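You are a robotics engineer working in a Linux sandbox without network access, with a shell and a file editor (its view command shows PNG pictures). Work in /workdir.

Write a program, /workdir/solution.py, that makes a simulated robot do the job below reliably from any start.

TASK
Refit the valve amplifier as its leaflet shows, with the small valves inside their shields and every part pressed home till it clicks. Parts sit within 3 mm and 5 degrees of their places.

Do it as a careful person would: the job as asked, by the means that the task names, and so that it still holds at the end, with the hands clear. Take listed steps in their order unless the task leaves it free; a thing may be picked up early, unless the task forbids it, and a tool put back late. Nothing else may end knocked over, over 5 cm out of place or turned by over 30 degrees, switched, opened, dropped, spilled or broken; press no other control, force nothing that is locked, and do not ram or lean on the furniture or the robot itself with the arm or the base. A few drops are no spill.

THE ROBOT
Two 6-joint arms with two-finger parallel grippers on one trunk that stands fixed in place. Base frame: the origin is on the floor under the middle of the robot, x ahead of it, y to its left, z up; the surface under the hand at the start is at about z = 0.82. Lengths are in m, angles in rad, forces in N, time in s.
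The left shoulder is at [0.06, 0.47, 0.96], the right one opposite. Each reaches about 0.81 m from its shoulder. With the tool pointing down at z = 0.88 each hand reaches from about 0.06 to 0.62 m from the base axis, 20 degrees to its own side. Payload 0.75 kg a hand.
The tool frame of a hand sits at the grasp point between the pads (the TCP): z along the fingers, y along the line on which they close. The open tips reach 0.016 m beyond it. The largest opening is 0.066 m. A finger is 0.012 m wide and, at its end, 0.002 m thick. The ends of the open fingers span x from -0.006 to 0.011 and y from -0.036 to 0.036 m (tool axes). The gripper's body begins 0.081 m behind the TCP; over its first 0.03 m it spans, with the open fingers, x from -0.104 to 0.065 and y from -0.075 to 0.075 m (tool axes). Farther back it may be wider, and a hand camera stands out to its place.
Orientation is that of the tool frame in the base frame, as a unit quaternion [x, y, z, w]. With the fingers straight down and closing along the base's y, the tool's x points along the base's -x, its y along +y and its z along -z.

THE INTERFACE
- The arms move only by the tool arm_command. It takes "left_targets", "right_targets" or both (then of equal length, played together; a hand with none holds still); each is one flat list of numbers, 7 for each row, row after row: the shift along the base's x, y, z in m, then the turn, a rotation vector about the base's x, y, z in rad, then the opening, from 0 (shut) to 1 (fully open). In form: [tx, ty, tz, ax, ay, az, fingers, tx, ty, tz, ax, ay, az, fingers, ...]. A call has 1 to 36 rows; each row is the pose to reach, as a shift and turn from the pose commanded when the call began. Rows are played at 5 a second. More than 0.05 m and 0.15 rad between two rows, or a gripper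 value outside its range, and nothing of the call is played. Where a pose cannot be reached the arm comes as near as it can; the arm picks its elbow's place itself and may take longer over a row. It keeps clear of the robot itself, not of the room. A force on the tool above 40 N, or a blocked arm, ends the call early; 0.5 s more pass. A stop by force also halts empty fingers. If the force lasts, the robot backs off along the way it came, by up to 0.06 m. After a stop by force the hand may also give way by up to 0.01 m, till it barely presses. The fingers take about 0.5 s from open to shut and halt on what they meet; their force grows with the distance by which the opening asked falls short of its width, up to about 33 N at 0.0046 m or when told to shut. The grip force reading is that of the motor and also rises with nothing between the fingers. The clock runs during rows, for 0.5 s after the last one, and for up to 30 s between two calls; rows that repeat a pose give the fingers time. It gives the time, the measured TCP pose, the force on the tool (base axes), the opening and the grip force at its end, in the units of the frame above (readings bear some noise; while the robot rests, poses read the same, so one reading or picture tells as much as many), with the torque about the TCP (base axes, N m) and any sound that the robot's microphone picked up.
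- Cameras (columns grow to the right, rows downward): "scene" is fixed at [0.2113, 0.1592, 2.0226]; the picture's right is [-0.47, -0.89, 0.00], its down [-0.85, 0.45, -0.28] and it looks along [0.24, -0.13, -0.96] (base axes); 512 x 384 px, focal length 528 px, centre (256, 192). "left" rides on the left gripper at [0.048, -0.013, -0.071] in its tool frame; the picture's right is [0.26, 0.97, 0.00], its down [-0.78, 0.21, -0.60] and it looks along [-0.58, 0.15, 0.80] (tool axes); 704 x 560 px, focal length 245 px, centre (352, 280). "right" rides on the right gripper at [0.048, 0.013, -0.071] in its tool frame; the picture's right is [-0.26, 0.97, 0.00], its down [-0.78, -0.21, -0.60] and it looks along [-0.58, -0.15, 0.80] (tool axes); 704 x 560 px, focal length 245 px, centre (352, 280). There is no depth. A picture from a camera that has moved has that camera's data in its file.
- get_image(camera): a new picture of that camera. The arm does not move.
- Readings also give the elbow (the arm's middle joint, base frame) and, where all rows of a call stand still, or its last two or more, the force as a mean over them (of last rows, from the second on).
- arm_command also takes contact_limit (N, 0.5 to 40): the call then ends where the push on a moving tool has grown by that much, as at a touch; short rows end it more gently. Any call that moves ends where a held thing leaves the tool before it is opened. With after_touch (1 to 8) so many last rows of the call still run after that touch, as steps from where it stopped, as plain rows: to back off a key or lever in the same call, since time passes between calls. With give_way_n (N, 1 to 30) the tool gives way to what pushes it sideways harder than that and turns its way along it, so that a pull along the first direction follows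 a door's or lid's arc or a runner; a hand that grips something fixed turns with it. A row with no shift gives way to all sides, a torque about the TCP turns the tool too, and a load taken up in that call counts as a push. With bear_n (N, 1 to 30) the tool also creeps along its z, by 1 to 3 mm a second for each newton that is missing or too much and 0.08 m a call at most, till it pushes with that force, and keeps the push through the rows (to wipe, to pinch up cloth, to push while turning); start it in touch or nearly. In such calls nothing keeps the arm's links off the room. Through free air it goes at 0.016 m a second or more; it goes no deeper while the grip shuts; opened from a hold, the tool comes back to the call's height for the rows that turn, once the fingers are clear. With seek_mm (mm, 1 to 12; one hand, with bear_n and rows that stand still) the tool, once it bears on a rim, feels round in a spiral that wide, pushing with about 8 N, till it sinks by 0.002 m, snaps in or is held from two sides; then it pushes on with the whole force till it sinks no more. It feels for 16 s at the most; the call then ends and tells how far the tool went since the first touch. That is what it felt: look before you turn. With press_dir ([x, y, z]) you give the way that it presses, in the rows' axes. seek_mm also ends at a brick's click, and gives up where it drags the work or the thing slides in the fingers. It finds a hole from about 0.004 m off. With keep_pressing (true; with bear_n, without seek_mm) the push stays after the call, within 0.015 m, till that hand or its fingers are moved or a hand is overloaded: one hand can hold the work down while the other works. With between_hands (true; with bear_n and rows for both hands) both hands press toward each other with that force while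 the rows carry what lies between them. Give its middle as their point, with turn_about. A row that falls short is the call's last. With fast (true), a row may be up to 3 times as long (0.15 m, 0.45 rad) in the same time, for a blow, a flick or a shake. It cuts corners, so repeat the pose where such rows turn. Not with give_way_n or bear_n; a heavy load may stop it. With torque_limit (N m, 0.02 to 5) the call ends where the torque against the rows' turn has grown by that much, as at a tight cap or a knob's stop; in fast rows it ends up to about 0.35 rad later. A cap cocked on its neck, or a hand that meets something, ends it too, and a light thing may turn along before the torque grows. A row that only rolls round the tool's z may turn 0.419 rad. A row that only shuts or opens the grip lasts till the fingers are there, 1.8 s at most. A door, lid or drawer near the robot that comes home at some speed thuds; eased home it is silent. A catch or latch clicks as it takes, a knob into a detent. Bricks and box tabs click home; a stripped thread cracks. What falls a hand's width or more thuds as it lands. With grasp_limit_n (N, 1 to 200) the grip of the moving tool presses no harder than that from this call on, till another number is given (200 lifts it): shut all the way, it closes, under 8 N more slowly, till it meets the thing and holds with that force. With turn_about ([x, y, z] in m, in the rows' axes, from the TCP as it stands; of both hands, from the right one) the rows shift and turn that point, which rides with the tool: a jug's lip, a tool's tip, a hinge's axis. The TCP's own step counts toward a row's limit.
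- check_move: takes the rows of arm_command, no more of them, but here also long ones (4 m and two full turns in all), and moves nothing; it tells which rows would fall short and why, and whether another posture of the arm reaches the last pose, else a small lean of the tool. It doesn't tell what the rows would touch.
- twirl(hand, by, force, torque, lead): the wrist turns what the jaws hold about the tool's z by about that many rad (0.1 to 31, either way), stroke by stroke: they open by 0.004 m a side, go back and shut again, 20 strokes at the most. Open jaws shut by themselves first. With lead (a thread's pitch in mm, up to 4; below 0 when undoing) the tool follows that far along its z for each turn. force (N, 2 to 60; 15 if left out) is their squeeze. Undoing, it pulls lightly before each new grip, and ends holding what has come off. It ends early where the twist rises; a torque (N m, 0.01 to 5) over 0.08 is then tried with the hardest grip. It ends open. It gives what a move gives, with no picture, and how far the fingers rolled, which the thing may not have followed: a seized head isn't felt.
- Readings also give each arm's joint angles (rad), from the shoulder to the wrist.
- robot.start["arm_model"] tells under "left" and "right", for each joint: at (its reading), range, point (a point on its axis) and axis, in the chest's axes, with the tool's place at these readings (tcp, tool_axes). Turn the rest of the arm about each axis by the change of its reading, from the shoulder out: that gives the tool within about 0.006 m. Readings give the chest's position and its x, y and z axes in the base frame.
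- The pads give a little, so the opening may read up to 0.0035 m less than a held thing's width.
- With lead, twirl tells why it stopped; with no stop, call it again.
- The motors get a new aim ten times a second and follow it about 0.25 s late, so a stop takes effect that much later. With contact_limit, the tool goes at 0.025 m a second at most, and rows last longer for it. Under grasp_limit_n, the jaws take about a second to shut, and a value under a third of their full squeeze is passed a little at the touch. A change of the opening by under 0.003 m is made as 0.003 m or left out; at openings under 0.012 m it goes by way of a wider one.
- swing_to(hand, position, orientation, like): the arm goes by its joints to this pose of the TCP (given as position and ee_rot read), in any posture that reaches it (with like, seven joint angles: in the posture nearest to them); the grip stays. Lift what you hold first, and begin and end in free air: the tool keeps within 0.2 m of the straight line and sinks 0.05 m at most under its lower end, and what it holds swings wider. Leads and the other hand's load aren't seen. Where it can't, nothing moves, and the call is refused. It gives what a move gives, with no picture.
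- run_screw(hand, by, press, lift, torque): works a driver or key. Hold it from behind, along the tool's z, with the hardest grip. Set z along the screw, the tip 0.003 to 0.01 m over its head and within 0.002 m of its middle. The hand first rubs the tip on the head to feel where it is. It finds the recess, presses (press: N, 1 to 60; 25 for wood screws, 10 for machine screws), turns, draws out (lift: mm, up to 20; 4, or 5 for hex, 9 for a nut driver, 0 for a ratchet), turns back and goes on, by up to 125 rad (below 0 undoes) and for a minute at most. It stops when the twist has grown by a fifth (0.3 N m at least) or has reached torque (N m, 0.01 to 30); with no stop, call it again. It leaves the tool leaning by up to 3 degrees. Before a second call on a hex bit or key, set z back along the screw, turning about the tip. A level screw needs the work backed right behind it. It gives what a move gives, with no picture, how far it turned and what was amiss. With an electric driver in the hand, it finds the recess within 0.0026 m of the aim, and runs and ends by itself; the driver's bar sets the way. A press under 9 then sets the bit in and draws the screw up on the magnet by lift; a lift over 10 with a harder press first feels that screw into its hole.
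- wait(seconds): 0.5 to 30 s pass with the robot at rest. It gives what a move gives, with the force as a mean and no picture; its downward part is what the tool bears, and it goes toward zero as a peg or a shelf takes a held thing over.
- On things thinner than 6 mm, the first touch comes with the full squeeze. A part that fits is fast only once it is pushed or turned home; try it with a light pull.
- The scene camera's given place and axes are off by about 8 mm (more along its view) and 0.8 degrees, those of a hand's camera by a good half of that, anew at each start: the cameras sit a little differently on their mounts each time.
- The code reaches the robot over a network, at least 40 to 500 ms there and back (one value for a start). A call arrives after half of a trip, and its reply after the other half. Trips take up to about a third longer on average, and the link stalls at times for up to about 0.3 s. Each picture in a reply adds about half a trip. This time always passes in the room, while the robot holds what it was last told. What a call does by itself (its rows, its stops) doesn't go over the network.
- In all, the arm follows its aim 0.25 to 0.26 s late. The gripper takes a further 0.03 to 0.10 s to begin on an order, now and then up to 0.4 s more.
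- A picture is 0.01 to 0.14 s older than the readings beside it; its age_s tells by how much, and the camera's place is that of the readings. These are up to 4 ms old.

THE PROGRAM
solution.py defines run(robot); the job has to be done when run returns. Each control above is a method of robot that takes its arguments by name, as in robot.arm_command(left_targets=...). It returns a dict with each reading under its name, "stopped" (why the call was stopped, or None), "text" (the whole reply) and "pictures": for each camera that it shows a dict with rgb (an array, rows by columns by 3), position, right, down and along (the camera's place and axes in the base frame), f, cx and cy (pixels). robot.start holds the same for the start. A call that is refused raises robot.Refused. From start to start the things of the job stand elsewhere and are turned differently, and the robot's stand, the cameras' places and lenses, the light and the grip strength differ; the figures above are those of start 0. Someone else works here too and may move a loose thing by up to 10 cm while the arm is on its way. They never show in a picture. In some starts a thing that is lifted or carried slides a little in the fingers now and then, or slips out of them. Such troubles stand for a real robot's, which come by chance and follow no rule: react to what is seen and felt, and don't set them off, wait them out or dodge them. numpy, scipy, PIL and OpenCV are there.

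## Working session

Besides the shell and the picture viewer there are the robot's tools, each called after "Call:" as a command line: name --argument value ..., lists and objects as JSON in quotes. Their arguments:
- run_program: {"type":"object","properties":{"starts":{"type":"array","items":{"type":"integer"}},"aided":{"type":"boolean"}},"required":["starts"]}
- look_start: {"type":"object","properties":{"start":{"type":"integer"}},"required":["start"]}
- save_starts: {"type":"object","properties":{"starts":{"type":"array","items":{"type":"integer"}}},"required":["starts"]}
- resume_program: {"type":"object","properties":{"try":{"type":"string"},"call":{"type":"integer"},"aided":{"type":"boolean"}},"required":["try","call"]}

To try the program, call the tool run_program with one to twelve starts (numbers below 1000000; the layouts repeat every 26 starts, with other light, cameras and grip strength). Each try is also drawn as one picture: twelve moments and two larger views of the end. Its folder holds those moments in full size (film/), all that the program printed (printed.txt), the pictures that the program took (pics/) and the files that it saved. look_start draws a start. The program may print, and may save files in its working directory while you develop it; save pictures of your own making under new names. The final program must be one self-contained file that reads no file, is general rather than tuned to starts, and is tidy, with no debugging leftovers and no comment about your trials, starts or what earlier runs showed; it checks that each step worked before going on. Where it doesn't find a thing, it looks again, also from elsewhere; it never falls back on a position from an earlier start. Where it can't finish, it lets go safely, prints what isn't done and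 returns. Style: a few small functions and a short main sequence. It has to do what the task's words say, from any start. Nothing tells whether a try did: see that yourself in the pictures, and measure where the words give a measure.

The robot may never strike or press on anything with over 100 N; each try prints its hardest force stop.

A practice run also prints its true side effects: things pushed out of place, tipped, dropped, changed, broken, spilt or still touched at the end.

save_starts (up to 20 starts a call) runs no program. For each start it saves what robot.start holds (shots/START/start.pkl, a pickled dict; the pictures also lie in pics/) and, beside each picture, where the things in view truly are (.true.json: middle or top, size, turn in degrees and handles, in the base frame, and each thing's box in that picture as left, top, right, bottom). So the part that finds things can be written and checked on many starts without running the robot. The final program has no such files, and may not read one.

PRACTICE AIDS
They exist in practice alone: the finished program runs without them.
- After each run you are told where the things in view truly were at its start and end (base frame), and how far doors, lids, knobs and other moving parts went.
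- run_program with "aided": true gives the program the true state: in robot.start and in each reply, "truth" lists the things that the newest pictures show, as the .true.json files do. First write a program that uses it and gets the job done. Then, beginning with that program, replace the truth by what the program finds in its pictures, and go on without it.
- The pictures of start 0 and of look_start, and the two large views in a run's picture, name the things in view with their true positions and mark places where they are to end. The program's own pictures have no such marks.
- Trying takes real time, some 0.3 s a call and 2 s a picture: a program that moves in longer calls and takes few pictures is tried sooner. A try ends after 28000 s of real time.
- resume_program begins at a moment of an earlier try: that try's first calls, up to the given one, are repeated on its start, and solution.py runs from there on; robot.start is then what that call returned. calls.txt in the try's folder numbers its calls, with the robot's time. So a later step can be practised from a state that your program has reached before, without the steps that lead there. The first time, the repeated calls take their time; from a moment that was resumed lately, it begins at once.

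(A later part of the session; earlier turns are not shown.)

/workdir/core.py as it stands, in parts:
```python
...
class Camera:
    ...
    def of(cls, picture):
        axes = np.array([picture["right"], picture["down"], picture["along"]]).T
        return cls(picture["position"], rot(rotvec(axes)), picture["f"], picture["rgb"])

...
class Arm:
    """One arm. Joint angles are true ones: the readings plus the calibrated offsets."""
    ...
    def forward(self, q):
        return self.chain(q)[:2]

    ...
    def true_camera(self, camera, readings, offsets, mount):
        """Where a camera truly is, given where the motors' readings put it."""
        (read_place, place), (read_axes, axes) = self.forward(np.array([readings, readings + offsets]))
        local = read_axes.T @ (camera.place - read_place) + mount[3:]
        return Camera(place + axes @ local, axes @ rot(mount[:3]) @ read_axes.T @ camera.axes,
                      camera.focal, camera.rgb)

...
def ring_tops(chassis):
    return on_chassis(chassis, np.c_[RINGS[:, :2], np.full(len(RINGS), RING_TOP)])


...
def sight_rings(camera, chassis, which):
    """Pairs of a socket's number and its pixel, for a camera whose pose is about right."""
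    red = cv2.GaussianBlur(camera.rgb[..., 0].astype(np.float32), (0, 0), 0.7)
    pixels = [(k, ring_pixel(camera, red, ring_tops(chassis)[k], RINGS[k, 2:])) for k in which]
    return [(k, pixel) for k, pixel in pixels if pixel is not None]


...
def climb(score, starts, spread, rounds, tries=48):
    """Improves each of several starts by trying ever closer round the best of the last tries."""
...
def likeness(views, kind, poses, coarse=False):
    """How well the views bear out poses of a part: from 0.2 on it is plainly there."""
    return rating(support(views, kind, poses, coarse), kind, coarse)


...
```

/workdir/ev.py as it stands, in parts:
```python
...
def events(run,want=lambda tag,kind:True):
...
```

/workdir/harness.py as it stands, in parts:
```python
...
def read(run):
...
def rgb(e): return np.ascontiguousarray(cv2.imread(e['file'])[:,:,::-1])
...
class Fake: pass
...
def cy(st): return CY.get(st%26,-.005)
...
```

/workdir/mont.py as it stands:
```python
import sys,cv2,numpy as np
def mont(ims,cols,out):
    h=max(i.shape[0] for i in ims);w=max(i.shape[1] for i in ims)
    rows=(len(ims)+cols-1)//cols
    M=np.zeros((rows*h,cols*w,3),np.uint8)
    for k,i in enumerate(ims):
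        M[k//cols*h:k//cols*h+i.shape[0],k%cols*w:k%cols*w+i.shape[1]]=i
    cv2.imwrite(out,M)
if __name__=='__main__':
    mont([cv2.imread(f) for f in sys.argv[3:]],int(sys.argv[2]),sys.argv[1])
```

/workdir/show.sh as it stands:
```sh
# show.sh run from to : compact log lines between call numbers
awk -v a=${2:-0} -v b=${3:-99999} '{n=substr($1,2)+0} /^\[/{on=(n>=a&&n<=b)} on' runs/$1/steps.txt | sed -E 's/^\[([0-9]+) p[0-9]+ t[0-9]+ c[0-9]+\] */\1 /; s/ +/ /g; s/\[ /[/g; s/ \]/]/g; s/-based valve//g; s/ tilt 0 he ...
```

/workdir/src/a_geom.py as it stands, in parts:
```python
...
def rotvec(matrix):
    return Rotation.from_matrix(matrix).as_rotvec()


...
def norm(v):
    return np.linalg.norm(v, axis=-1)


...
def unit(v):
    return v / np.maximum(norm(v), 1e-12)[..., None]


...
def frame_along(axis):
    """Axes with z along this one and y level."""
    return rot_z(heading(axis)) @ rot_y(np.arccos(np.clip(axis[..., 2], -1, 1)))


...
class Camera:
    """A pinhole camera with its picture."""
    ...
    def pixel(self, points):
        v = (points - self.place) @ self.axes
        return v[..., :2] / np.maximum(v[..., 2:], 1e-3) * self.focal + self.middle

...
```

```bash
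cd /workdir && bash show.sh 023_start48 0 620 150 | grep -E "look|picked|calib" | sed -E 's/hf .*settle//; s/way .* err/err/'; python mont.py v/m1.jpg 1 runs/023_start48/ov_083_look.jpg runs/023_start48/ov_386_look.jpg runs/023_start47/ov_156_look.jpg
```

```text
39 calibrate (array([0.59, -0.11, -0.01]), np.True_)
83 look red [20.5 376.6 58.5] 0.23 3 err [1.8 4.8 0.5] tt 0
146 look red [20.4 375.3 58.5] 0.24 3 err [1.6 3.5 0.5] tt 0
154 picked w 36.7  1x [0.3 -0.8 0.4] 0.2d last [-0. -0.4 0.]
173 look red [-188.1 -50. 16.6] tilt 99 head 138 0.37 3 err [-0.6 1.1 -1.4] tt 98
182 picked w 36.0  3x [-0.1 -0.5 -0.7] 0.4d last [0.7 -0.7 -1.8]
206 look cap [18.2 299.4 41.5] 0.34 3 err [0.1 -0.5 0.5] tt 0
214 picked w 29.4  1x [0.8 -0.2 0.8] 0.3d last [-1.1 1.3 0.]
233 look cap [-188.3 -54.1 15.] tilt 90 head 136 0.59 3 err [-0.7 1. -1.] tt 90
242 picked w 29.3  3x [-0. -0.8 -0.7] 0.2d last [0.1 0. 0.]
326 look black [-40.9 229.3 52.] 0.34 3 err [0.8 -0.2 0.] tt 0
335 picked w 27.4  2x [0.4 0.3 -1.1] 0.2d last [-0.7 1. 0.]
386 look black [19.5 238.6 52.] 0.24 3 err [3.2 10.8 0.] tt 0
448 look black [16.7 227.8 52.] 0.29 3 err [0.4 -0.1 0.] tt 0
458 picked w 27.3  4x [0.1 0.5 -0.6] 0.7d last [-1.1 -0.6 0.]
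476 look black [-191.7 115.8 15.3] tilt 90 head -180 0.41 3 err [-1.8 -0.1 0.3] tt 92
487 picked w 27.1  4x [0. 0.7 0.3] 0.2d last [1.2 0.2 0.]
514 look small valve [-39.2 373.2 38.] 0.24 3 err [0.1 -0.2 -0.] tt 0
521 picked w 19.1  1x [0.5 0.1 -0.8] 0.2d last [-0.2 -0.1 0.]
544 look small valve [-40. 300.5 38.] 0.30 3 err [0.9 -0.9 -0.] tt 0
556 picked w 19.1  6x [1.5 -0.6 2.] 0.3d last [0.2 0.8 0.]
576 look shield [2.2 -282. 50.1] 0.31 3 err [-1.9 1.1 0.1] tt 0
585 picked w 27.1  3x [0. 0.2 -0.1] 0.6d last [0. 0.6 0.]
611 look shield [-1.6 -188. 31.6] tilt 90 head -95 0.48 3 err [-1.7 1. -0.4] tt 89
```

View /workdir/v/m1.jpg

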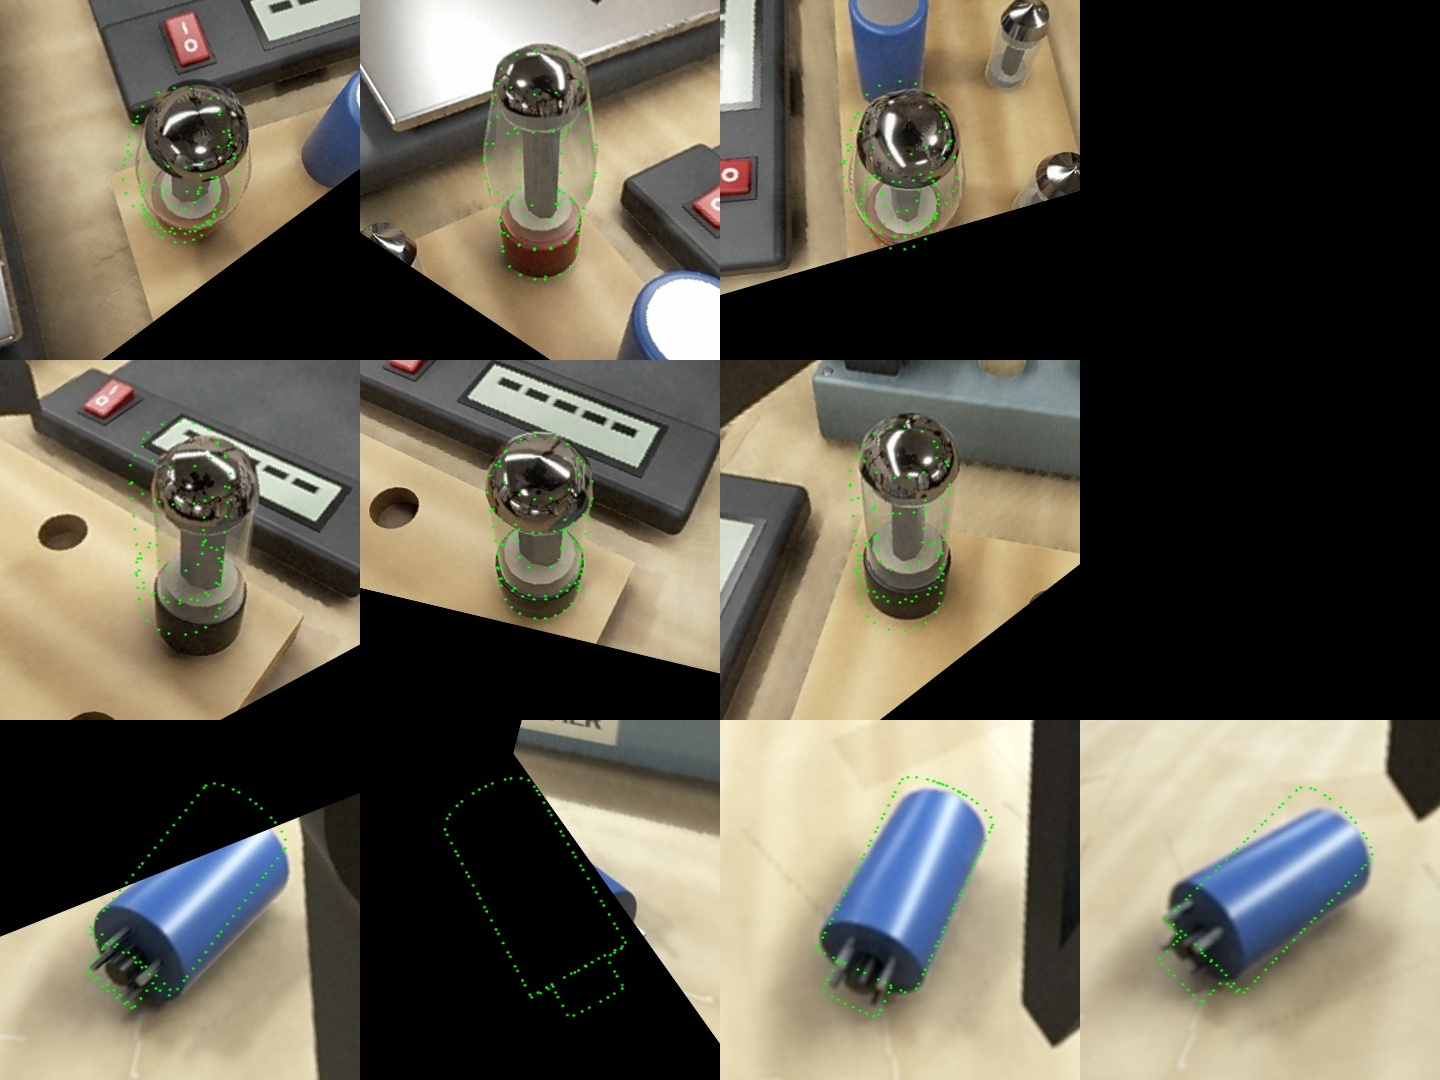

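```bash
cd /workdir && cat > tcal.py <<'E'
from ev import *
import sys
def shots_of(run):
    L=read(run);cal=[e for e in L if e['kind']=='cal'][-1];arms={};shots=[]
    for e in L:
        if e['kind']=='get_image' and e['n']<=cal['n'] and e['args']['camera']!='scene':
            h=e['args']['camera'];r=Fake();r.start=e['r']['state'];a=Arm(r,h);q=a.joints;a=arms.setdefault(h,a);a.offsets,a.mount=cal['cal'][h]
            shots.append((a,Camera.of(dict(e['r']['pic'],rgb=rgb(e))),q))
    return L,cal,arms,shots
if __name__=='__main__':
  for run in sorted(os.listdir('runs')):
    if run[:3] not in('020','022','023'): continue
    L,cal,arms,shots=shots_of(run);c=cal['c'];o={'left':[],'right':[]}
    for a,cam,q in shots:
        t=a.true_camera(cam,q,a.offsets,a.mount);S=sight_rings(t,c,range(7))
        g=np.array([t.pixel(ring_tops(c)[k])-p for k,p in S]);o[a.name].append((len(S),norm(g.mean(0)) if len(S) else 0))
    st=int(run.split('start')[1])
    print(st,((c-[.58,cy(st),0])*1000).round(1),*[f"{h[0]} {''.join(str(n) for n,_ in o[h])} {max(x for _,x in o[h]):.1f}" for h in o],*([(arms[h].offsets*1000).round(),(arms[h].mount*1000).round(1)] for h in o if st==48))
E
python tcal.py; cat > tview.py <<'E'
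from ev import *
import sys
run=sys.argv[1]
for e in events(run,lambda tag,k:tag=='look'):
    t=e['true'];p=e['part'];b=e['bench']
    if e['n']>int(sys.argv[2]) or e['views'][0].arm.name!=sys.argv[3]: continue
    for v in e['views']:
        mid=t['mid'];A=frame_along(unit(v.place-mid))[:,:2].T
        f=lambda s,c=False:likeness([v],p.kind,np.c_[mid+s@A,np.tile(p.axis,(len(s),1))],c)
        s=climb(f,climb(lambda s:f(s,True),np.zeros((3,2)),.004,4),.001,4);s=s[np.argmax(f(s))]
        print(e['n'],(s@A*1000).round(1),'px',v.pixel(mid).round(),(v.pixel(mid+s@A)-v.pixel(mid)).round(1),v.arm.joints)
E
python tview.py 023_start48 550 left | sed -E 's/ +/ /g'
```

```text
28 [  0.9  -3.4 -12.2] l 75576777 0.5 r 77777775 0.3
29 [-0.6  1.3  1.4] l 77777777 0.3 r 77677777 0.5
30 [2.4 2.9 3.5] l 77677777 0.3 r 77777677 0.6
33 [-1.4  2.5  9.1] l 77677777 0.4 r 77777777 0.4
34 [2.4 3.6 8.1] l 77677777 0.5 r 77677777 0.4
35 [ 0.3 -1.2 -0.2] l 77677776 0.5 r 77777677 0.7
36 [-2.1  0.  -1.2] l 77677777 0.7 r 77777777 0.5
38 [-0.6 -4.  -3.4] l 77677777 0.6 r 77777777 0.4
41 [2.1 1.3 3.8] l 77677777 0.6 r 77777777 0.7
43 [-0.7  0.8  6.8] l 77777777 0.7 r 77777777 0.7
44 [ 0.7 -4.8 -4.9] l 77677777 0.5 r 77777776 0.7
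45 [-4.7 -0.2  3.6] l 76677777 0.6 r 77777777 0.4
46 [-1.9 -6.2 -4.3] l 75677776 0.5 r 77777777 0.5
47 [ 1.6 -3.2 -6.4] l 77677776 0.4 r 76777777 0.4
48 [  6.7  -9.1 -10.1] l 77677777 0.9 r 77777777 0.3 [array([  2.,   2.,   1.,  37., -66.,  -2.]), array([ 5.1, -0.1,  0.4,  1.6, -4.2, -1.3])] [array([ -2.,  -1.,   8., -33., -15., -62.]), array([-0.7,  1.1, -1.1,  7.4,  0. , -4.4])]
49 [ 3.1  0.1 -5.5] l 77677777 0.5 r 76777777 0.6
55 [-0.7  0.6  0.1] l 77777777 0.3 r 77777776 0.5
91 [ 0.  -5.8 -8.5] l 77777777 0.4 r 77777677 0.5
83 [1.3 0.3 0.3] px [362. 96.] [-0.3 3.6] [0.29 0.69 0.89 0.08 1.23 0.31]
83 [0.7 3.6 3.1] px [435. 131.] [5.5 7.7] [ 0.59 0.9 0.58 -0.52 1.46 0.76]
83 [ 0.7 6.6 -2.9] px [291. 77.] [ 1.7 -19.2] [ 0.26 0.87 0.51 0.37 1.49 -1.36]
146 [2.2 7.6 0.1] px [292. 136.] [ 3.9 15.7] [0.27 0.84 0.58 0.06 1.75 1.16]
146 [2. 1.2 1.5] px [413. 98.] [-4.5 5.8] [ 0.6 0.8 0.8 -0.71 1.47 1.66]
146 [ 1.3 3.1 -2.3] px [403. 95.] [ 8.2 -6.9] [ 0.12 0.96 0.54 0.76 1.6 -1.09]
206 [ 0.9 10.8 2.7] px [375. 116.] [ 2.1 26.3] [ 0.52 0.95 0.48 -0.25 1.59 1.54]
206 [ 0.3 -0.2 0.1] px [356. 164.] [-0.6 -0.1] [ 0.69 0.9 0.64 -0.54 1.52 1.62]
206 [-0.3 1.7 -0.9] px [279. 67.] [-0.9 -5.9] [ 0.33 0.88 0.64 0.49 1.26 -1.38]
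326 [ 1.1 -0.2 0.3] px [424. 106.] [-2.2 1.4] [ 0.79 0.8 0.73 -0.52 1.38 1.42]
326 [ 0.8 -1.5 0.3] px [424. 78.] [-3.8 2.6] [0.59 0.78 0.76 0.07 1.18 0.28]
326 [ 0.7 2.3 -2.3] px [243. 95.] [ 0.8 -8. ] [ 0.38 0.91 0.58 0.61 1.34 -1.35]
386 [0.5 0.3 0.5] px [391. 125.] [-0.8 1.4] [ 0.78 0.79 0.83 -0.66 1.23 1.75]
386 [ 2.1 10.3 2.7] px [453. 79.] [18.3 16.9] [ 0.64 0.96 0.44 -0.23 1.23 0.66]
386 [ 1.8 3.7 -2.8] px [214. 126.] [ 7.7 -5.1] [ 0.43 0.88 0.58 0.12 1.21 -0.53]
448 [ 0.1 -0. 0.1] px [373. 144.] [-0.2 0.3] [ 0.78 0.71 1.02 -0.69 1.05 1.38]
448 [1.7 3.5 0.8] px [398. 97.] [2.5 8.8] [ 0.6 0.86 0.6 -0.2 1.26 1.01]
448 [ 0.2 -0.7 0.6] px [258. 49.] [-0.2 2.5] [ 0.4 0.81 0.71 0.43 1.05 -0.91]
476 [-1.2 0. -0.3] px [329. 141.] [-1.2 -2.4] [ 0.95 0.85 0.71 -0.11 1.46 0.2 ]
476 [-0.9 -0.3 -0.5] px [418. 182.] [ 0.8 -2.2] [ 1.05 0.88 0.72 -0.29 1.41 1.4 ]
476 [-0.8 -0.6 1. ] px [195. 124.] [-0.2 4.1] [ 0.73 0.89 0.84 0.64 1.16 -1.68]
514 [ 1. 1.9 -0.4] px [267. 63.] [3. 4.4] [ 0.26 0.68 0.87 -0. 1.58 0.48]
514 [ 2.1 -0. -0.1] px [496. 129.] [-5.4 2.9] [ 0.54 0.84 0.74 -0.38 1.45 1.18]
514 [-0.2 -0.1 0.1] px [291. 124.] [-0.2 0.6] [ 0.24 0.65 1.09 0.53 1.33 -2.08]
544 [ 2.1 2.5 -0.2] px [294. 73.] [4.1 6.3] [ 0.45 0.79 0.65 -0.08 1.61 0.46]
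544 [ 1. -0.9 -0.2] px [484. 140.] [-3.5 -0. ] [ 0.75 0.67 1.16 -0.7 1.05 1.34]
544 [ 0.7 -0.4 0.1] px [255. 120.] [1.8 1.4] [ 0.4 0.77 0.88 0.33 1.23 -1.33]
```

```bash
cd /workdir && python - <<'E'
from ev import *
L=read('023_start48')
for e in L:
    if e['kind']=='get_image' and e['args']['camera']=='left' and (199<e['n']<207 or 380<e['n']<387 or 140<e['n']<147):
        s=e['r']['state'];r=Fake();r.start=s;a=Arm(r,'left');p,A=a.forward(a.joints)
        B=Rotation.from_quat(s['left_ee_rot']).as_matrix();c=Camera.of(dict(e['r']['pic'],rgb=np.zeros((2,2,3))))
        print(e['n'],s['left_joint angles'],((s['left_position']-p)*1000).round(1),(rotvec(B@A.T)*1000).round(),((c.place-p)@A*1000).round(1),s['left_force'],s['left_elbow'],e['r']['pic'].get('age_s'))
E
cat > tview2.py <<'E'
from ev import *
import multiprocessing
def one(run):
  R=[]
  for e in events(run,lambda tag,k:tag=='look'):
    t=e['true'];p=e['part'];b=e['bench']
    if norm(t['mid']-p.middle)>.015 or abs(np.degrees(np.arccos(p.axis[2]))-t['tilt'])>4: continue
    for v in e['views']:
        mid=t['mid'];A=frame_along(unit(v.place-mid))[:,:2].T
        f=lambda s,c=False:likeness([v],p.kind,np.c_[mid+s@A,np.tile(p.axis,(len(s),1))],c)
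        s=climb(f,climb(lambda s:f(s,True),np.zeros((3,2)),.004,4),.001,4);sc=f(s).max();s=s[np.argmax(f(s))]
        R.append(dict(run=run,n=e['n'],h=v.arm.name,q=v.arm.joints,e=s@A,sc=sc,mid=mid,eye=v.place,off=v.arm.offsets,F=v.arm.reply[v.arm.name+'_force']))
  return R
R=sum(multiprocessing.Pool(2).map(one,[r for r in sorted(os.listdir('runs')) if r[:3] in('020','022','023')]),[]);pickle.dump(R,open('v/viewerr.pkl','wb'))
for run in sorted({r['run'] for r in R}):
    o=run[-2:]
    for h in('left','right'):
        for lo,hi in((0,.6),(.6,.8),(.8,3)):
            e=[norm(r['e'])*1000 for r in R if r['run']==run and r['h']==h and lo<r['q'][2]<=hi and r['sc']>.12]
            o+=f" {len(e)}:{np.median(e):.1f}/{max(e):.1f}" if e else ' -'
        o+=' |'
    print(o)
E
python tview2.py
```

```text
142 [0.272, 0.836, 0.0, 0.581, 0.023, 1.819, 1.162] [ 0.1 -0.1  0.1] [-0. -2.  1.] [ 47.3 -12.8 -71.2] [-13.2, 4.2, -3.4] [0.313, 0.3989, 1.1169] 0.049
144 [0.595, 0.796, 0.0, 0.799, -0.745, 1.538, 1.66] [-0.1  0.2 -0.6] [1. 1. 1.] [ 47.4 -12.2 -70.4] [2.8, -0.9, 3.4] [0.272, 0.327, 1.1269] 0.049
146 [0.119, 0.955, 0.0, 0.536, 0.723, 1.667, -1.087] [0.3 0.4 0.6] [-0. -2.  1.] [ 47.2 -12.4 -71.8] [-14.0, 2.7, -1.1] [0.3369, 0.437, 1.085] 0.02
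202 [0.518, 0.948, 0.0, 0.475, -0.291, 1.653, 1.546] [-0.3 -0.7  0.7] [-1. -2.  0.] [ 47.6 -12.6 -72.1] [-11.7, 8.2, -1.7] [0.302, 0.332, 1.0871] 0.019
204 [0.684, 0.901, 0.0, 0.639, -0.578, 1.587, 1.627] [-0.4 -0.7  0.1] [ 0. -1. -3.] [ 47.9 -12.5 -71.7] [11.0, -9.2, 1.4] [0.2709, 0.298, 1.1001] 0.019
206 [0.33, 0.876, 0.0, 0.641, 0.449, 1.325, -1.382] [0.2 0.7 0.3] [-0.  1. -0.] [ 47.8 -12.3 -71.6] [14.5, -5.9, 0.0] [0.3138, 0.383, 1.1059] 0.049
382 [0.778, 0.789, 0.0, 0.833, -0.698, 1.3, 1.752] [-0.4 -0.4  0.3] [-1. -1.  0.] [ 47.4 -12.5 -71.8] [-9.4, 8.9, -3.0] [0.2409, 0.291, 1.129] 0.023
384 [0.642, 0.962, 0.0, 0.436, -0.271, 1.292, 0.661] [-0.4 -0.7  0.6] [-2. -2.  2.] [ 47.2 -13.2 -71.8] [-11.0, 7.1, -1.6] [0.2841, 0.3021, 1.0829] 0.026
386 [0.428, 0.874, 0.0, 0.576, 0.08, 1.281, -0.532] [0.2 0.6 0.2] [-0. -1.  2.] [ 47.5 -11.9 -71.7] [14.9, -7.2, 1.8] [0.3039, 0.359, 1.1071] 0.019
28 2:1.8/2.4 6:1.6/2.9 29:1.9/5.0 | 6:1.7/3.1 5:1.9/2.1 13:1.6/2.9 |
29 5:0.9/1.4 5:0.7/1.5 8:1.1/1.6 | - 1:0.3/0.3 28:0.7/2.4 |
30 5:1.3/1.4 6:1.1/2.2 13:1.7/2.2 | 3:1.2/1.5 3:2.0/2.1 19:1.2/1.9 |
33 5:1.0/2.1 5:1.1/2.1 19:0.9/3.3 | 6:2.0/2.1 7:1.6/1.9 12:1.9/2.5 |
34 3:2.2/2.6 5:1.6/2.2 16:0.9/2.4 | 4:1.4/1.5 5:1.2/1.5 23:1.4/3.7 |
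35 2:1.1/1.2 4:1.1/1.4 12:1.0/2.3 | 2:1.0/1.3 5:1.8/2.0 21:1.7/2.5 |
36 1:0.5/0.5 6:1.4/2.5 26:1.3/2.9 | 3:0.4/0.8 3:0.7/1.6 20:0.8/1.5 |
38 2:1.1/1.5 3:1.1/1.6 13:0.9/5.7 | 5:1.0/2.0 3:1.1/2.4 18:1.7/2.7 |
41 4:1.1/1.5 7:1.2/2.3 23:1.1/2.3 | 3:1.3/1.6 2:1.4/1.6 21:1.0/24.5 |
43 4:0.7/0.9 5:0.8/3.6 9:1.3/2.2 | 2:0.8/1.0 2:1.7/2.1 22:1.5/2.2 |
44 2:2.1/2.2 5:0.7/1.1 28:1.2/3.4 | 3:0.9/1.2 4:1.3/1.5 28:1.5/2.5 |
45 2:1.2/1.4 8:1.9/3.2 19:1.0/6.2 | 1:2.2/2.2 11:1.7/2.2 8:1.1/2.8 |
46 4:2.2/3.0 6:0.8/1.4 14:1.2/2.0 | 2:2.4/2.9 4:2.0/2.7 15:2.9/4.4 |
47 1:1.4/1.4 5:1.4/2.1 15:1.3/1.9 | 3:1.2/1.3 6:1.2/1.9 18:1.0/2.2 |
48 9:5.0/11.2 9:1.3/3.3 9:1.4/2.8 | 1:2.2/2.2 3:2.4/2.9 23:2.2/3.4 |
49 2:1.6/2.3 4:0.9/1.5 11:1.6/2.4 | - 1:1.3/1.3 34:1.7/3.1 |
55 5:0.8/1.3 4:1.4/2.0 9:0.8/1.4 | 3:0.9/1.4 1:1.1/1.1 25:0.8/2.4 |
91 2:0.5/0.7 7:0.9/3.5 9:0.9/1.3 | 3:1.5/1.7 4:1.2/1.8 23:1.3/26.1 |
```

```bash
cd /workdir && wc -l src/*.py core.py && cat src/i_act.py
```

```text
   124 src/a_geom.py
   190 src/b_arm.py
   204 src/c_calib.py
   314 src/d_world.py
    64 src/e_view.py
   180 src/f_sight.py
   290 src/g_find.py
   174 src/h_plan.py
   473 src/i_act.py
  2013 core.py
  4026 total


# ---------------------------------------------------------------- looking over the bench

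# Blocks that cover anything that may stand beside the chassis, for when the parts' places are not known.
UNKNOWN = [(-330, 140, 140, 480, 112), (-330, 140, -480, -140, 85), (-330, -80, -140, 140, 85)]
PLAIN, FAINT = 0.19, 0.11  # likeness of a part that is plainly there, and of one that may be


class Crew:
    """The two arms and what they know of the bench."""

    def __init__(self, robot):
        self.arms = [Arm(robot, "left"), Arm(robot, "right")]
        self.arms[0].partner, self.arms[1].partner = self.arms[::-1]
        self.bench = Bench(find_chassis(robot, self.arms))

    def relief(self, arm, **options):
        """What this arm has to keep clear of, the other arm included."""
        return self.bench.relief(skins=[arm_skin(arm.partner)], **options)

    def park(self, arm, **options):
        if abs(arm.joints - arm.rest).max() > 0.1:
            travel(arm, self.relief(arm, **options), arm.rest)

    def views_of(self, arm, points, count, distances, taken=(), unseen=(), extra=(), **options):
        """Pictures of some points from an arm; unseen parts do not count as hiding them."""
        relief, sight = self.relief(arm, extra=extra), self.bench.relief(without=unseen)
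        views = tour(arm, relief, choose_views(arm, relief, sight, points, count, distances, taken, **options))
        for view in views:
            view.study(self.bench)
        return views


def survey(crew, points, count, taken=()):
    """Pictures of these points, each arm taking those on its side."""
    views = []
    for arm in crew.arms:
        own = points[(points[:, 1] - crew.bench.room[1] / 2) * arm.side < 0.03]
        if len(own):
            crew.park(arm.partner, extra=UNKNOWN)
            views += crew.views_of(arm, own, count, (0.16, 0.28), taken, crew.bench.parts, UNKNOWN)
    return views


def bench_points(bench, xs, ys):
    """Points just over the table, the boards and the deck, from a grid in mm round the chassis."""
    points = on_chassis(bench.room, MM * np.array(combinations(xs, ys, [0])).T)
    points[:, 2] = np.maximum(bench.relief(without=bench.parts).height(points) + 0.005, BOARD)
    return points[points[:, 2] < DECK + 0.01]


def take_stock(crew):
    """Finds the boards and all loose parts anew; looks wider and closer while any is missing."""
    bench = crew.bench
    beside = np.r_[np.arange(-455, -150, 50), np.arange(155, 460, 50)]
    views = survey(crew, bench_points(bench, np.arange(-170, 131, 50), beside), 8)
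    bench.parts, bench.boards = [], {}
    for arm in crew.arms:
        own_side = bench.room[:2] + [-0.03, -0.3 * arm.side]
        bench.boards[arm.name] = find_board(views, bench, BOARD_HOLES[arm.name], own_side)
    for view in views:
        view.study(bench)
    places = bench.room[:2] + np.array(combinations(np.arange(-0.31, 0.14, 0.005), np.arange(-0.6, 0.6, 0.005))).T
    for least, highest in ((PLAIN, BOARD), (0.17, DECK), (0.14, DECK), (FAINT, DECK)):
        missing = [kind for step, (kind, _) in enumerate(LEAFLET) if step not in bench.done]
        for part in bench.parts:
            missing.remove(part.kind)
        guesses = find_parts(views, bench, missing, places[bench.relief().height(places) < highest + MM], least)
        if not guesses or least == FAINT:
            return
        views += survey(crew, np.array([guess.middle for guess, _ in guesses.values()]), 3, views)
        views += survey(crew, bench_points(bench, np.arange(-280, 131, 40), np.arange(-560, 561, 40)), 4, views)
        for miss in bench.misses[-3:] * (least < 0.17):
            places = places[norm(places - miss[:2]) > 0.04]


def look_again(crew, arm, part, radius):
    """Sights a part from close by, within a radius of where it should be. Gives it and the views."""
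    bench, views = crew.bench, []
    others = [other for other in bench.all_parts() if other is not part]
    ring = part.middle + max(radius - 0.01, part.kind.radius) * level(np.arange(6)) + 0.005 * UP
    points = np.vstack([part.foot, part.foot + part.kind.length * part.axis, ring])
    ground, places = bench.relief(without=[part]), places_round(part.middle, radius)
    crew.park(arm.partner)
    for least in (0.16, 0.13):
        views += [view.without(others) for view in
                  crew.views_of(arm, points, 3, (0.11 + radius / 2, 0.21 + radius / 2), views, [part])]
        found, score = search(views, part.kind, ground, places, [part.pose])
        if score > least:
            break
    else:
        bench.misses.append(part.middle)
        raise Trouble("the " + part.kind.name + " is not where it was")
    for extra_looks in range(3):
        found, margin = right_way_round(views, found)
        bench.parts[bench.parts.index(part)] = part = found
        if margin > 0.25 or extra_looks == 2:
            return part, views
        outward = np.array([-part.axis, part.axis])
        ends = part.middle + outward * (part.kind.length / 2 + 0.002)
        views += [view.without(others) for view in
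                  crew.views_of(arm, ends, 2, (0.11, 0.2), views, [part], facing=unit(outward + 0.2 * UP))]


# ---------------------------------------------------------------- picking up and pushing

def holds_it(arm):
    return -6 * MM < arm.width - width_across(arm.held) < 2.5 * MM


def check_hold(arm):
    if not holds_it(arm):
        name, arm.held = arm.held.kind.name, None
        raise Trouble("the " + name + " is not in the " + arm.name + " hand")


def last_look(crew, arm, part, views):
    """The part's pose as the hand sees it just before it takes it."""
    view = look(arm)
    view.study(crew.bench)
    view = view.without([other for other in crew.bench.all_parts() if other is not part])
    seen = refit([view] * 3 + views, part, 0.06)
    colour, edge, _, length = evidence(view, part.kind, seen.middle[None], seen.axis[None])[:, 0]
    if length > 60 and colour < 0 and edge < 0.04 * length:
        raise Trouble("the " + part.kind.name + " has moved")
    return seen


def pick(crew, arm, part, held, views):
    bench = crew.bench
    crew.park(arm.partner)
    holds = Holds(arm, bench.relief(without=[part]), [held], part, lift_from(part))
    arm.grip(holds.opening[0])
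    travel(arm, crew.relief(arm), holds.q[0], short=0.03)
    seen = last_look(crew, arm, part, views)
    q = pose_near(arm, held, seen, holds.q[0])
    if not np.isfinite(q[0]) or norm(seen.middle - part.middle) > 0.005:
        raise Trouble("the " + part.kind.name + " is off its place")
    arm.move(arm.between(arm.joints, q), 0.006)
    arm.settle(q, 1.2 * MM)
    arm.grip(0)
    arm.held = seen.within(*arm.pose)
    arm.held = part_at(part.kind, np.r_[arm.held.middle * [1, 0, 1], held.axis])
    if not holds_it(arm):
        arm.held = None
        arm.grip(holds.opening[0])
        bench.misses.append(part.middle)
        raise Trouble("the fingers missed the " + part.kind.name)
    bench.parts.remove(part)
    arm.move(straight(arm, q, lift_from(part) * UP), 0.008)
    check_hold(arm)


def push(crew, arm, part, q, shift):
    """Shoves a part into the open with the shut fingers. Gives it where it should now be."""
    crew.park(arm.partner)
    arm.grip(0)
    travel(arm, crew.relief(arm), q)
    arm.settle(q, 1.5 * MM)
    moved = Part(part.kind, part.foot + shift - 3 * MM * unit(shift), part.axis)
    crew.bench.parts[crew.bench.parts.index(part)] = moved
    way = straight(arm, q, shift)
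    arm.move(way[np.isfinite(way[:, 0])], 0.004)
    crew.park(arm)
    arm.grip(MAX_OPENING)
    return moved


# ---------------------------------------------------------------- setting down and pressing home

# Where to try a part beside its seat: along the fingers' heading, and across it.
OFFSETS = 2.2 * MM * np.array([(0, 0, 0), (0, 0, 0), (-1, 0, 0), (1, 0, 0), (0, 1, 0), (0, -1, 0),
                               (-2, 0, 0), (2, 0, 0)])
ROCKING = [(0, 0.13, 0), (0, -0.13, 0), (0.08, 0, 0), (-0.08, 0, 0), (0, 0, 0)]  # turns about the same axes


def fingers_frame(axes):
    """Level axes with y along the jaws."""
    return rot_z(heading(axes[:, 1]) - np.pi / 2)


def two_views(crew, arm, target):
    """The hand's own picture of what it holds, and one from the other hand."""
    place, axes = arm.pose
    held, views = arm.held.carried(place, axes), [look(arm)]
    views[0].study(crew.bench)
    rim = held.foot + (held.kind.radius * level(np.arange(4) * np.pi / 2)) @ frame_along(held.axis).T
    points = np.vstack([rim, held.foot, held.middle, target.foot + min(target.kind.travel + 0.006, 0.02) * UP])
    hand = [placed(points, place, axes) for points in fingers(arm.width + MM)]
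    hand += [placed(MM * box_skin(*box) * [1, arm.side, 1], place, axes) for box in HAND_BOXES]
    others = crew.views_of(arm.partner, points, 1, (0.15, 0.3), views, screen=np.vstack(hand))
    crew.park(arm.partner)
    return views + [view.without([], hand) for view in others]


def sight_chassis(bench, views, spread, least):
    """Tells whether the views show the chassis within a spread of where it was, and notes it if it has moved."""
    pose, score = track_chassis(views, bench, spread)
    if score > least and norm(ring_tops(pose) - ring_tops(bench.chassis)).max() > 3 * MM:
        bench.chassis = pose
    return score > least


def sight_held(crew, arm, target, at_chassis, jostled):
    """Finds how the held part sits in the hand, as seen against the chassis where it is over that.
    Tells whether the pictures were good for it."""
    bench, views = crew.bench, two_views(crew, arm, target)
    if at_chassis:
        behind = [view.without(bench.parts + [arm.held.carried(*arm.pose)]) for view in views]
        if not sight_chassis(bench, behind, 0, 0.07):
            return False
        for view, bare in zip(views, behind):
            view.place = aligned(bare, bench, target.foot).place
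    arm.held, _ = fit_held([view.without(bench.all_parts()) for view in views], arm.held, *arm.pose, jostled)
    return True


def hover(crew, arm, target_of, at_chassis, jostled):
    """Holds the part over its target, and sights both until they agree. Gives the joint angles for the target."""
    for _ in range(4):
        target = target_of()
        holds = Holds(arm, crew.bench.relief(), [arm.held], target, lift_from(target))
        if not np.isfinite(holds.cost[0]):
            raise Trouble("the " + target.kind.name + " cannot be put there as it is held")
        crew.park(arm.partner)
        travel(arm, crew.relief(arm), straight(arm, holds.q[0], lift_from(target) * UP)[-1])
        arm.grip(0)
        check_hold(arm)
        if not sight_held(crew, arm, target, at_chassis, jostled):
            continue
        q = pose_near(arm, arm.held, target_of(), holds.q[0])
        correction = norm(arm.forward(q)[0] - arm.forward(holds.q[0])[0])
        if arm.held.carried(*arm.pose).axis @ target.axis > 0.99 and correction < 0.008:
            return q, holds.opening[0]
    raise Trouble("the " + target.kind.name + " cannot be lined up with its place")


def go_to(arm, q, shift, step=0.006, tolerance=None):
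    """Goes straight to the pose of q, shifted."""
    place, axes = arm.forward(q)
    goal = arm.inverse(place + shift, axes)
    if not np.isfinite(goal[0]):
        raise Trouble("the " + arm.name + " hand cannot reach")
    arm.move(arm.between(arm.joints, goal), step)
    if tolerance:
        arm.settle(goal, tolerance, arm.held.foot, np.array([1, 1, 0.4]))
    return goal


def let_go(crew, arm, opening):
    arm.held = None
    arm.grip(opening)
    crew.park(arm)


def set_down(crew, arm, target, jostled=False):
    q, opening = hover(crew, arm, lambda: target, False, jostled)
    go_to(arm, q, 0.004 * UP, tolerance=1.5 * MM)
    go_to(arm, q, -0.0015 * UP, 0.003)
    crew.bench.parts.append(target)
    let_go(crew, arm, opening)
    return target


def put_away(crew, arm):
    """Lays what is held on the free table; just as it is held, where it cannot be laid flat."""
    relief = crew.bench.relief()
    poses = stopovers(crew.bench, relief, arm.held.kind)
    pose = min(poses, key=lambda pose: Holds(arm, relief, [arm.held], pose, 0.012).cost[0])
    try:
        set_down(crew, arm, pose, True)
    except Trouble:
        if arm.held:
            axes = tool_axes(heading(pose.middle - arm.shoulder), 0.3)
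            lowest = np.min(np.vstack([*fingers(arm.width), arm.held.skin(2 * MM)]) @ axes[2])
            travel(arm, crew.relief(arm), arm.inverse(np.r_[pose.middle[:2], TABLE + 0.003 - lowest], axes))
            let_go(crew, arm, arm.width + 0.01)


def bear_down(arm, q, point, forces, deepest):
    """Presses a point of the tool straight down from the pose of q, harder and harder until something clicks.
    Gives how far it had sunk at first and after each force."""
    (place, axes), sunk = arm.forward(q), []
    for force in (*forces, None):
        sunk.append((place + axes @ point - placed(point[None], *arm.pose)[0])[2])
        q = arm.inverse(place - max(sunk[-1], 0) * UP, axes)
        if force is None or "snap" in arm.heard or sunk[-1] > deepest or not np.isfinite(q[0]):
            break
        aim = q + arm.sag(q) + arm.strain(q, place + axes @ point, -force * UP) + arm.friction(q) * [0, 0.8, 0, 0, 0, 0]
        if not arm.play(arm.paced(np.array([arm.aim, aim]), 0.006)):
            break
    return sunk


def ease_off(arm):
    aim = arm.joints + arm.sag(arm.joints)
    arm.play(arm.paced(np.array([arm.aim, aim]), 0.02) + [aim])


def press_home(arm, relief, q, deepest):
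    """Presses the held part in from the pose of q. While it does not click it is rocked, as it may be askew."""
    (place, axes), foot = arm.forward(q), arm.held.foot
    bear_down(arm, q, foot, (15, 19, 23, 27, 31), deepest)
    for turn in ROCKING:
        turned = rot(fingers_frame(axes) @ turn) @ axes
        rocked = arm.inverse(place + (axes - turned) @ foot, turned)
        if np.isfinite(rocked[0]) and room_along(arm, relief, BODY * [1, arm.side, 1], rocked[None]).min() > 0.01:
            bear_down(arm, rocked, foot, (16, 24, 31), deepest)


def try_entry(arm, relief, q, aside):
    """Lowers the held part at an offset from its seat and presses. Tells whether it went in."""
    kind = arm.held.kind
    rim = min(kind.travel, 0.011)
    for height in np.linspace(kind.travel + 0.003, rim + 0.002, 1 if kind.travel == rim else 4):
        above = go_to(arm, q, aside + height * UP, tolerance=0.8 * MM if height > kind.travel else None)
        if (arm.pose[0] - arm.forward(above)[0])[2] > 0.005:
            return False
    above = go_to(arm, q, aside + rim * UP, 0.004)
    sunk = bear_down(arm, above, arm.held.foot, (3, 6, 10, 14)[:3 if rim > 0.01 else 4], rim + 0.015)
    entered = sunk[-1] > 0.6 * rim or sunk[-1] - sunk[:3][-1] > 1.3 * MM
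    if entered:
        drift = (arm.held.carried(*arm.pose).foot - arm.held.carried(*arm.forward(above)).foot) * [1, 1, 0]
        press_home(arm, relief, straight(arm, above, drift.clip(-0.003, 0.003))[-1], rim + 0.015)
    ease_off(arm)
    return entered or "snap" in arm.heard


def press_on_top(crew, step):
    """Presses a part that stands in its socket home with the fingertips."""
    seat, relief = crew.bench.seat(step), crew.bench.relief()
    tip = Part(seat.kind, seat.foot + (seat.kind.length + 0.014) * UP, UP)
    helds = [Part(seat.kind, PAD_MIDDLE + 0.016 * UP, rot_y(angle) @ -UP) for angle in np.arange(-0.9, 0.91, 0.15)]
    places, axes = (values.reshape(-1, *values.shape[2:]) for values in tool_poses(helds, tip, SPINS))
    rated = [hand_cost(arm, relief, places, axes, [(np.full(len(places), 0.005), 0)], -0.016 * UP) for arm in crew.arms]
    side, choice = np.unravel_index(np.argmin([cost + 3 * axes[:, 2, 2] for _, _, cost in rated]), (2, len(places)))
    arm, q = crew.arms[side], rated[side][0][choice]
    crew.park(arm.partner)
    arm.grip(0.005)
    travel(arm, crew.relief(arm), q)
    arm.settle(q, 1.2 * MM)
    arm.heard = ""
    bear_down(arm, go_to(arm, q, -0.006 * UP), PAD_MIDDLE + 0.016 * UP, (3, 6, 10, 14, 18, 22, 26, 30, 33), 0.012)
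    ease_off(arm)
    go_to(arm, q, 0.005 * UP)
    crew.park(arm)
    return "snap" in arm.heard


def stands_in_seat(crew, arm, step):
    """Whether the held part is seen to be well into its place."""
    seat = crew.bench.seat(step)
    views = [view.without(crew.bench.parts) for view in two_views(crew, arm, seat)]
    poses = seat.pose + np.outer([0, 0.004, 0.008, 0.012], np.r_[UP, 0, 0, 0])
    pose, score = fit(views, seat.kind, poses, [0.0015, 0.0015, 0.003, 0.03, 0.03, 0])
    gap = part_at(seat.kind, pose).foot - seat.foot
    return score > 0.08 and norm(gap[:2]) < 0.004 and gap[2] < min(seat.kind.travel - 0.003, 0.008)


def seat_part(crew, arm, step):
    """Puts the held part into its place, feeling round for it if need be, and presses it home."""
    bench, kind = crew.bench, arm.held.kind
    for attempt, offset in enumerate(OFFSETS):
        q, opening = hover(crew, arm, lambda: bench.seat(step), True, attempt > 0)
        aside, arm.heard = fingers_frame(arm.forward(q)[1]) @ offset, ""
        if try_entry(arm, bench.relief(), q, aside) and ("snap" in arm.heard or stands_in_seat(crew, arm, step)):
            bench.done.append(step)
            bench.silent.discard(step)
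            let_go(crew, arm, opening)
            if not ("snap" in arm.heard or press_on_top(crew, step) or press_on_top(crew, step)):
                bench.silent.add(step)
                raise Trouble("the " + kind.name + " did not click")
            return
        go_to(arm, q, aside + (kind.travel + 0.004) * UP)
    raise Trouble("the " + kind.name + " does not go in")


def inspect(crew):
    """Looks over the chassis, and strikes off the steps whose parts are not in their places."""
    bench = crew.bench
    points = np.array([on_chassis(bench.chassis, middle) + kind.length / 2 * UP for kind, middle in bench.landmarks()])
    views = survey(crew, points, 3)
    if not (sight_chassis(bench, views, 0, 0.15) or sight_chassis(bench, views, 0.12, 0.09)):
        raise Trouble("the chassis is not to be seen")
    for _ in range(2):
        gone = [step for step in bench.uncovered() if not is_seated(views, bench, step)]
        bench.done = [step for step in bench.done if step not in gone]
        if not gone:
            break
    if any(arm.popped for arm in crew.arms):
        for arm in crew.arms:
            arm.popped = False
        for step in bench.uncovered():
            press_on_top(crew, step)


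# ---------------------------------------------------------------- the job

def fit_part(crew, step):
    """Brings a part to the place of this step: pushed free and set down on the way as often as it takes."""
    bench, arms, kind = crew.bench, crew.arms, LEAFLET[step][0]
    parts = [part for part in bench.parts if part.kind is kind]
    if not parts:
        raise Trouble("no " + kind.name + " was found")
    part, radius = min(parts, key=lambda part: grip_cost(arms, bench.relief(without=[part]), part)), 0.02
    for _ in range(6):
        part, views = look_again(crew, arms[int(part.middle[1] < 0)], part, radius)
        awkward = grip_cost(arms, bench.relief(without=[part]), part)
        cost, arm, q, shift = plan_push(arms, bench, part) if awkward > 4 else (np.inf, None, None, None)
        if cost + 1 < awkward:
            part, radius = push(crew, arm, part, q, shift), 0.06
            continue
        goal = bench.seat(step)
        cost, arm, held, target = plan_move(arms, bench, part, goal)
        if not np.isfinite(cost):
            raise Trouble("the " + kind.name + " cannot be gripped where it is")
        pick(crew, arm, part, held, views)
        if target is goal:
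            return seat_part(crew, arm, step)
        part, radius = set_down(crew, arm, target), 0.02
    raise Trouble("the " + kind.name + " does not come nearer its place")


def empty_hands(crew):
    """Lays down whatever is held, and parks both arms."""
    for arm in sorted(crew.arms, key=lambda arm: (arm.held is not None, -arm.pose[0][2])):
        if arm.held and holds_it(arm):
            put_away(crew, arm)
        arm.held = None
        crew.park(arm)
        arm.sync()
        arm.grip(MAX_OPENING)


def steps_left(bench):
    return [step for step in range(len(LEAFLET)) if step not in bench.done]


def work(crew):
    """Does the steps that are left, from a fresh look at everything."""
    empty_hands(crew)
    if crew.bench.boards:
        inspect(crew)
    while steps_left(crew.bench):
        take_stock(crew)
        for step in steps_left(crew.bench):
            fit_part(crew, step)
            if any(arm.popped for arm in crew.arms):
                raise Trouble("a part came off")
        inspect(crew)


def attempt(times, action, *arguments):
    """Tries an action till it goes through, so many times at most. Gives its result, or None."""
    for _ in range(times):
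        try:
            return action(*arguments)
        except Exception as trouble:
            print(type(trouble).__name__ + ":", trouble)


def run(robot):
    crew = attempt(2, Crew, robot)
    if crew is None:
        return print("Nothing is done.")
    attempt(12, work, crew)
    attempt(3, empty_hands, crew)
    for step, (kind, _) in enumerate(LEAFLET):
        if step not in crew.bench.done:
            print("Not done: the", kind.name, "is not in its place.")
        elif step in crew.bench.silent:
            print("Not sure: the", kind.name, "is in its place but gave no click.")
```

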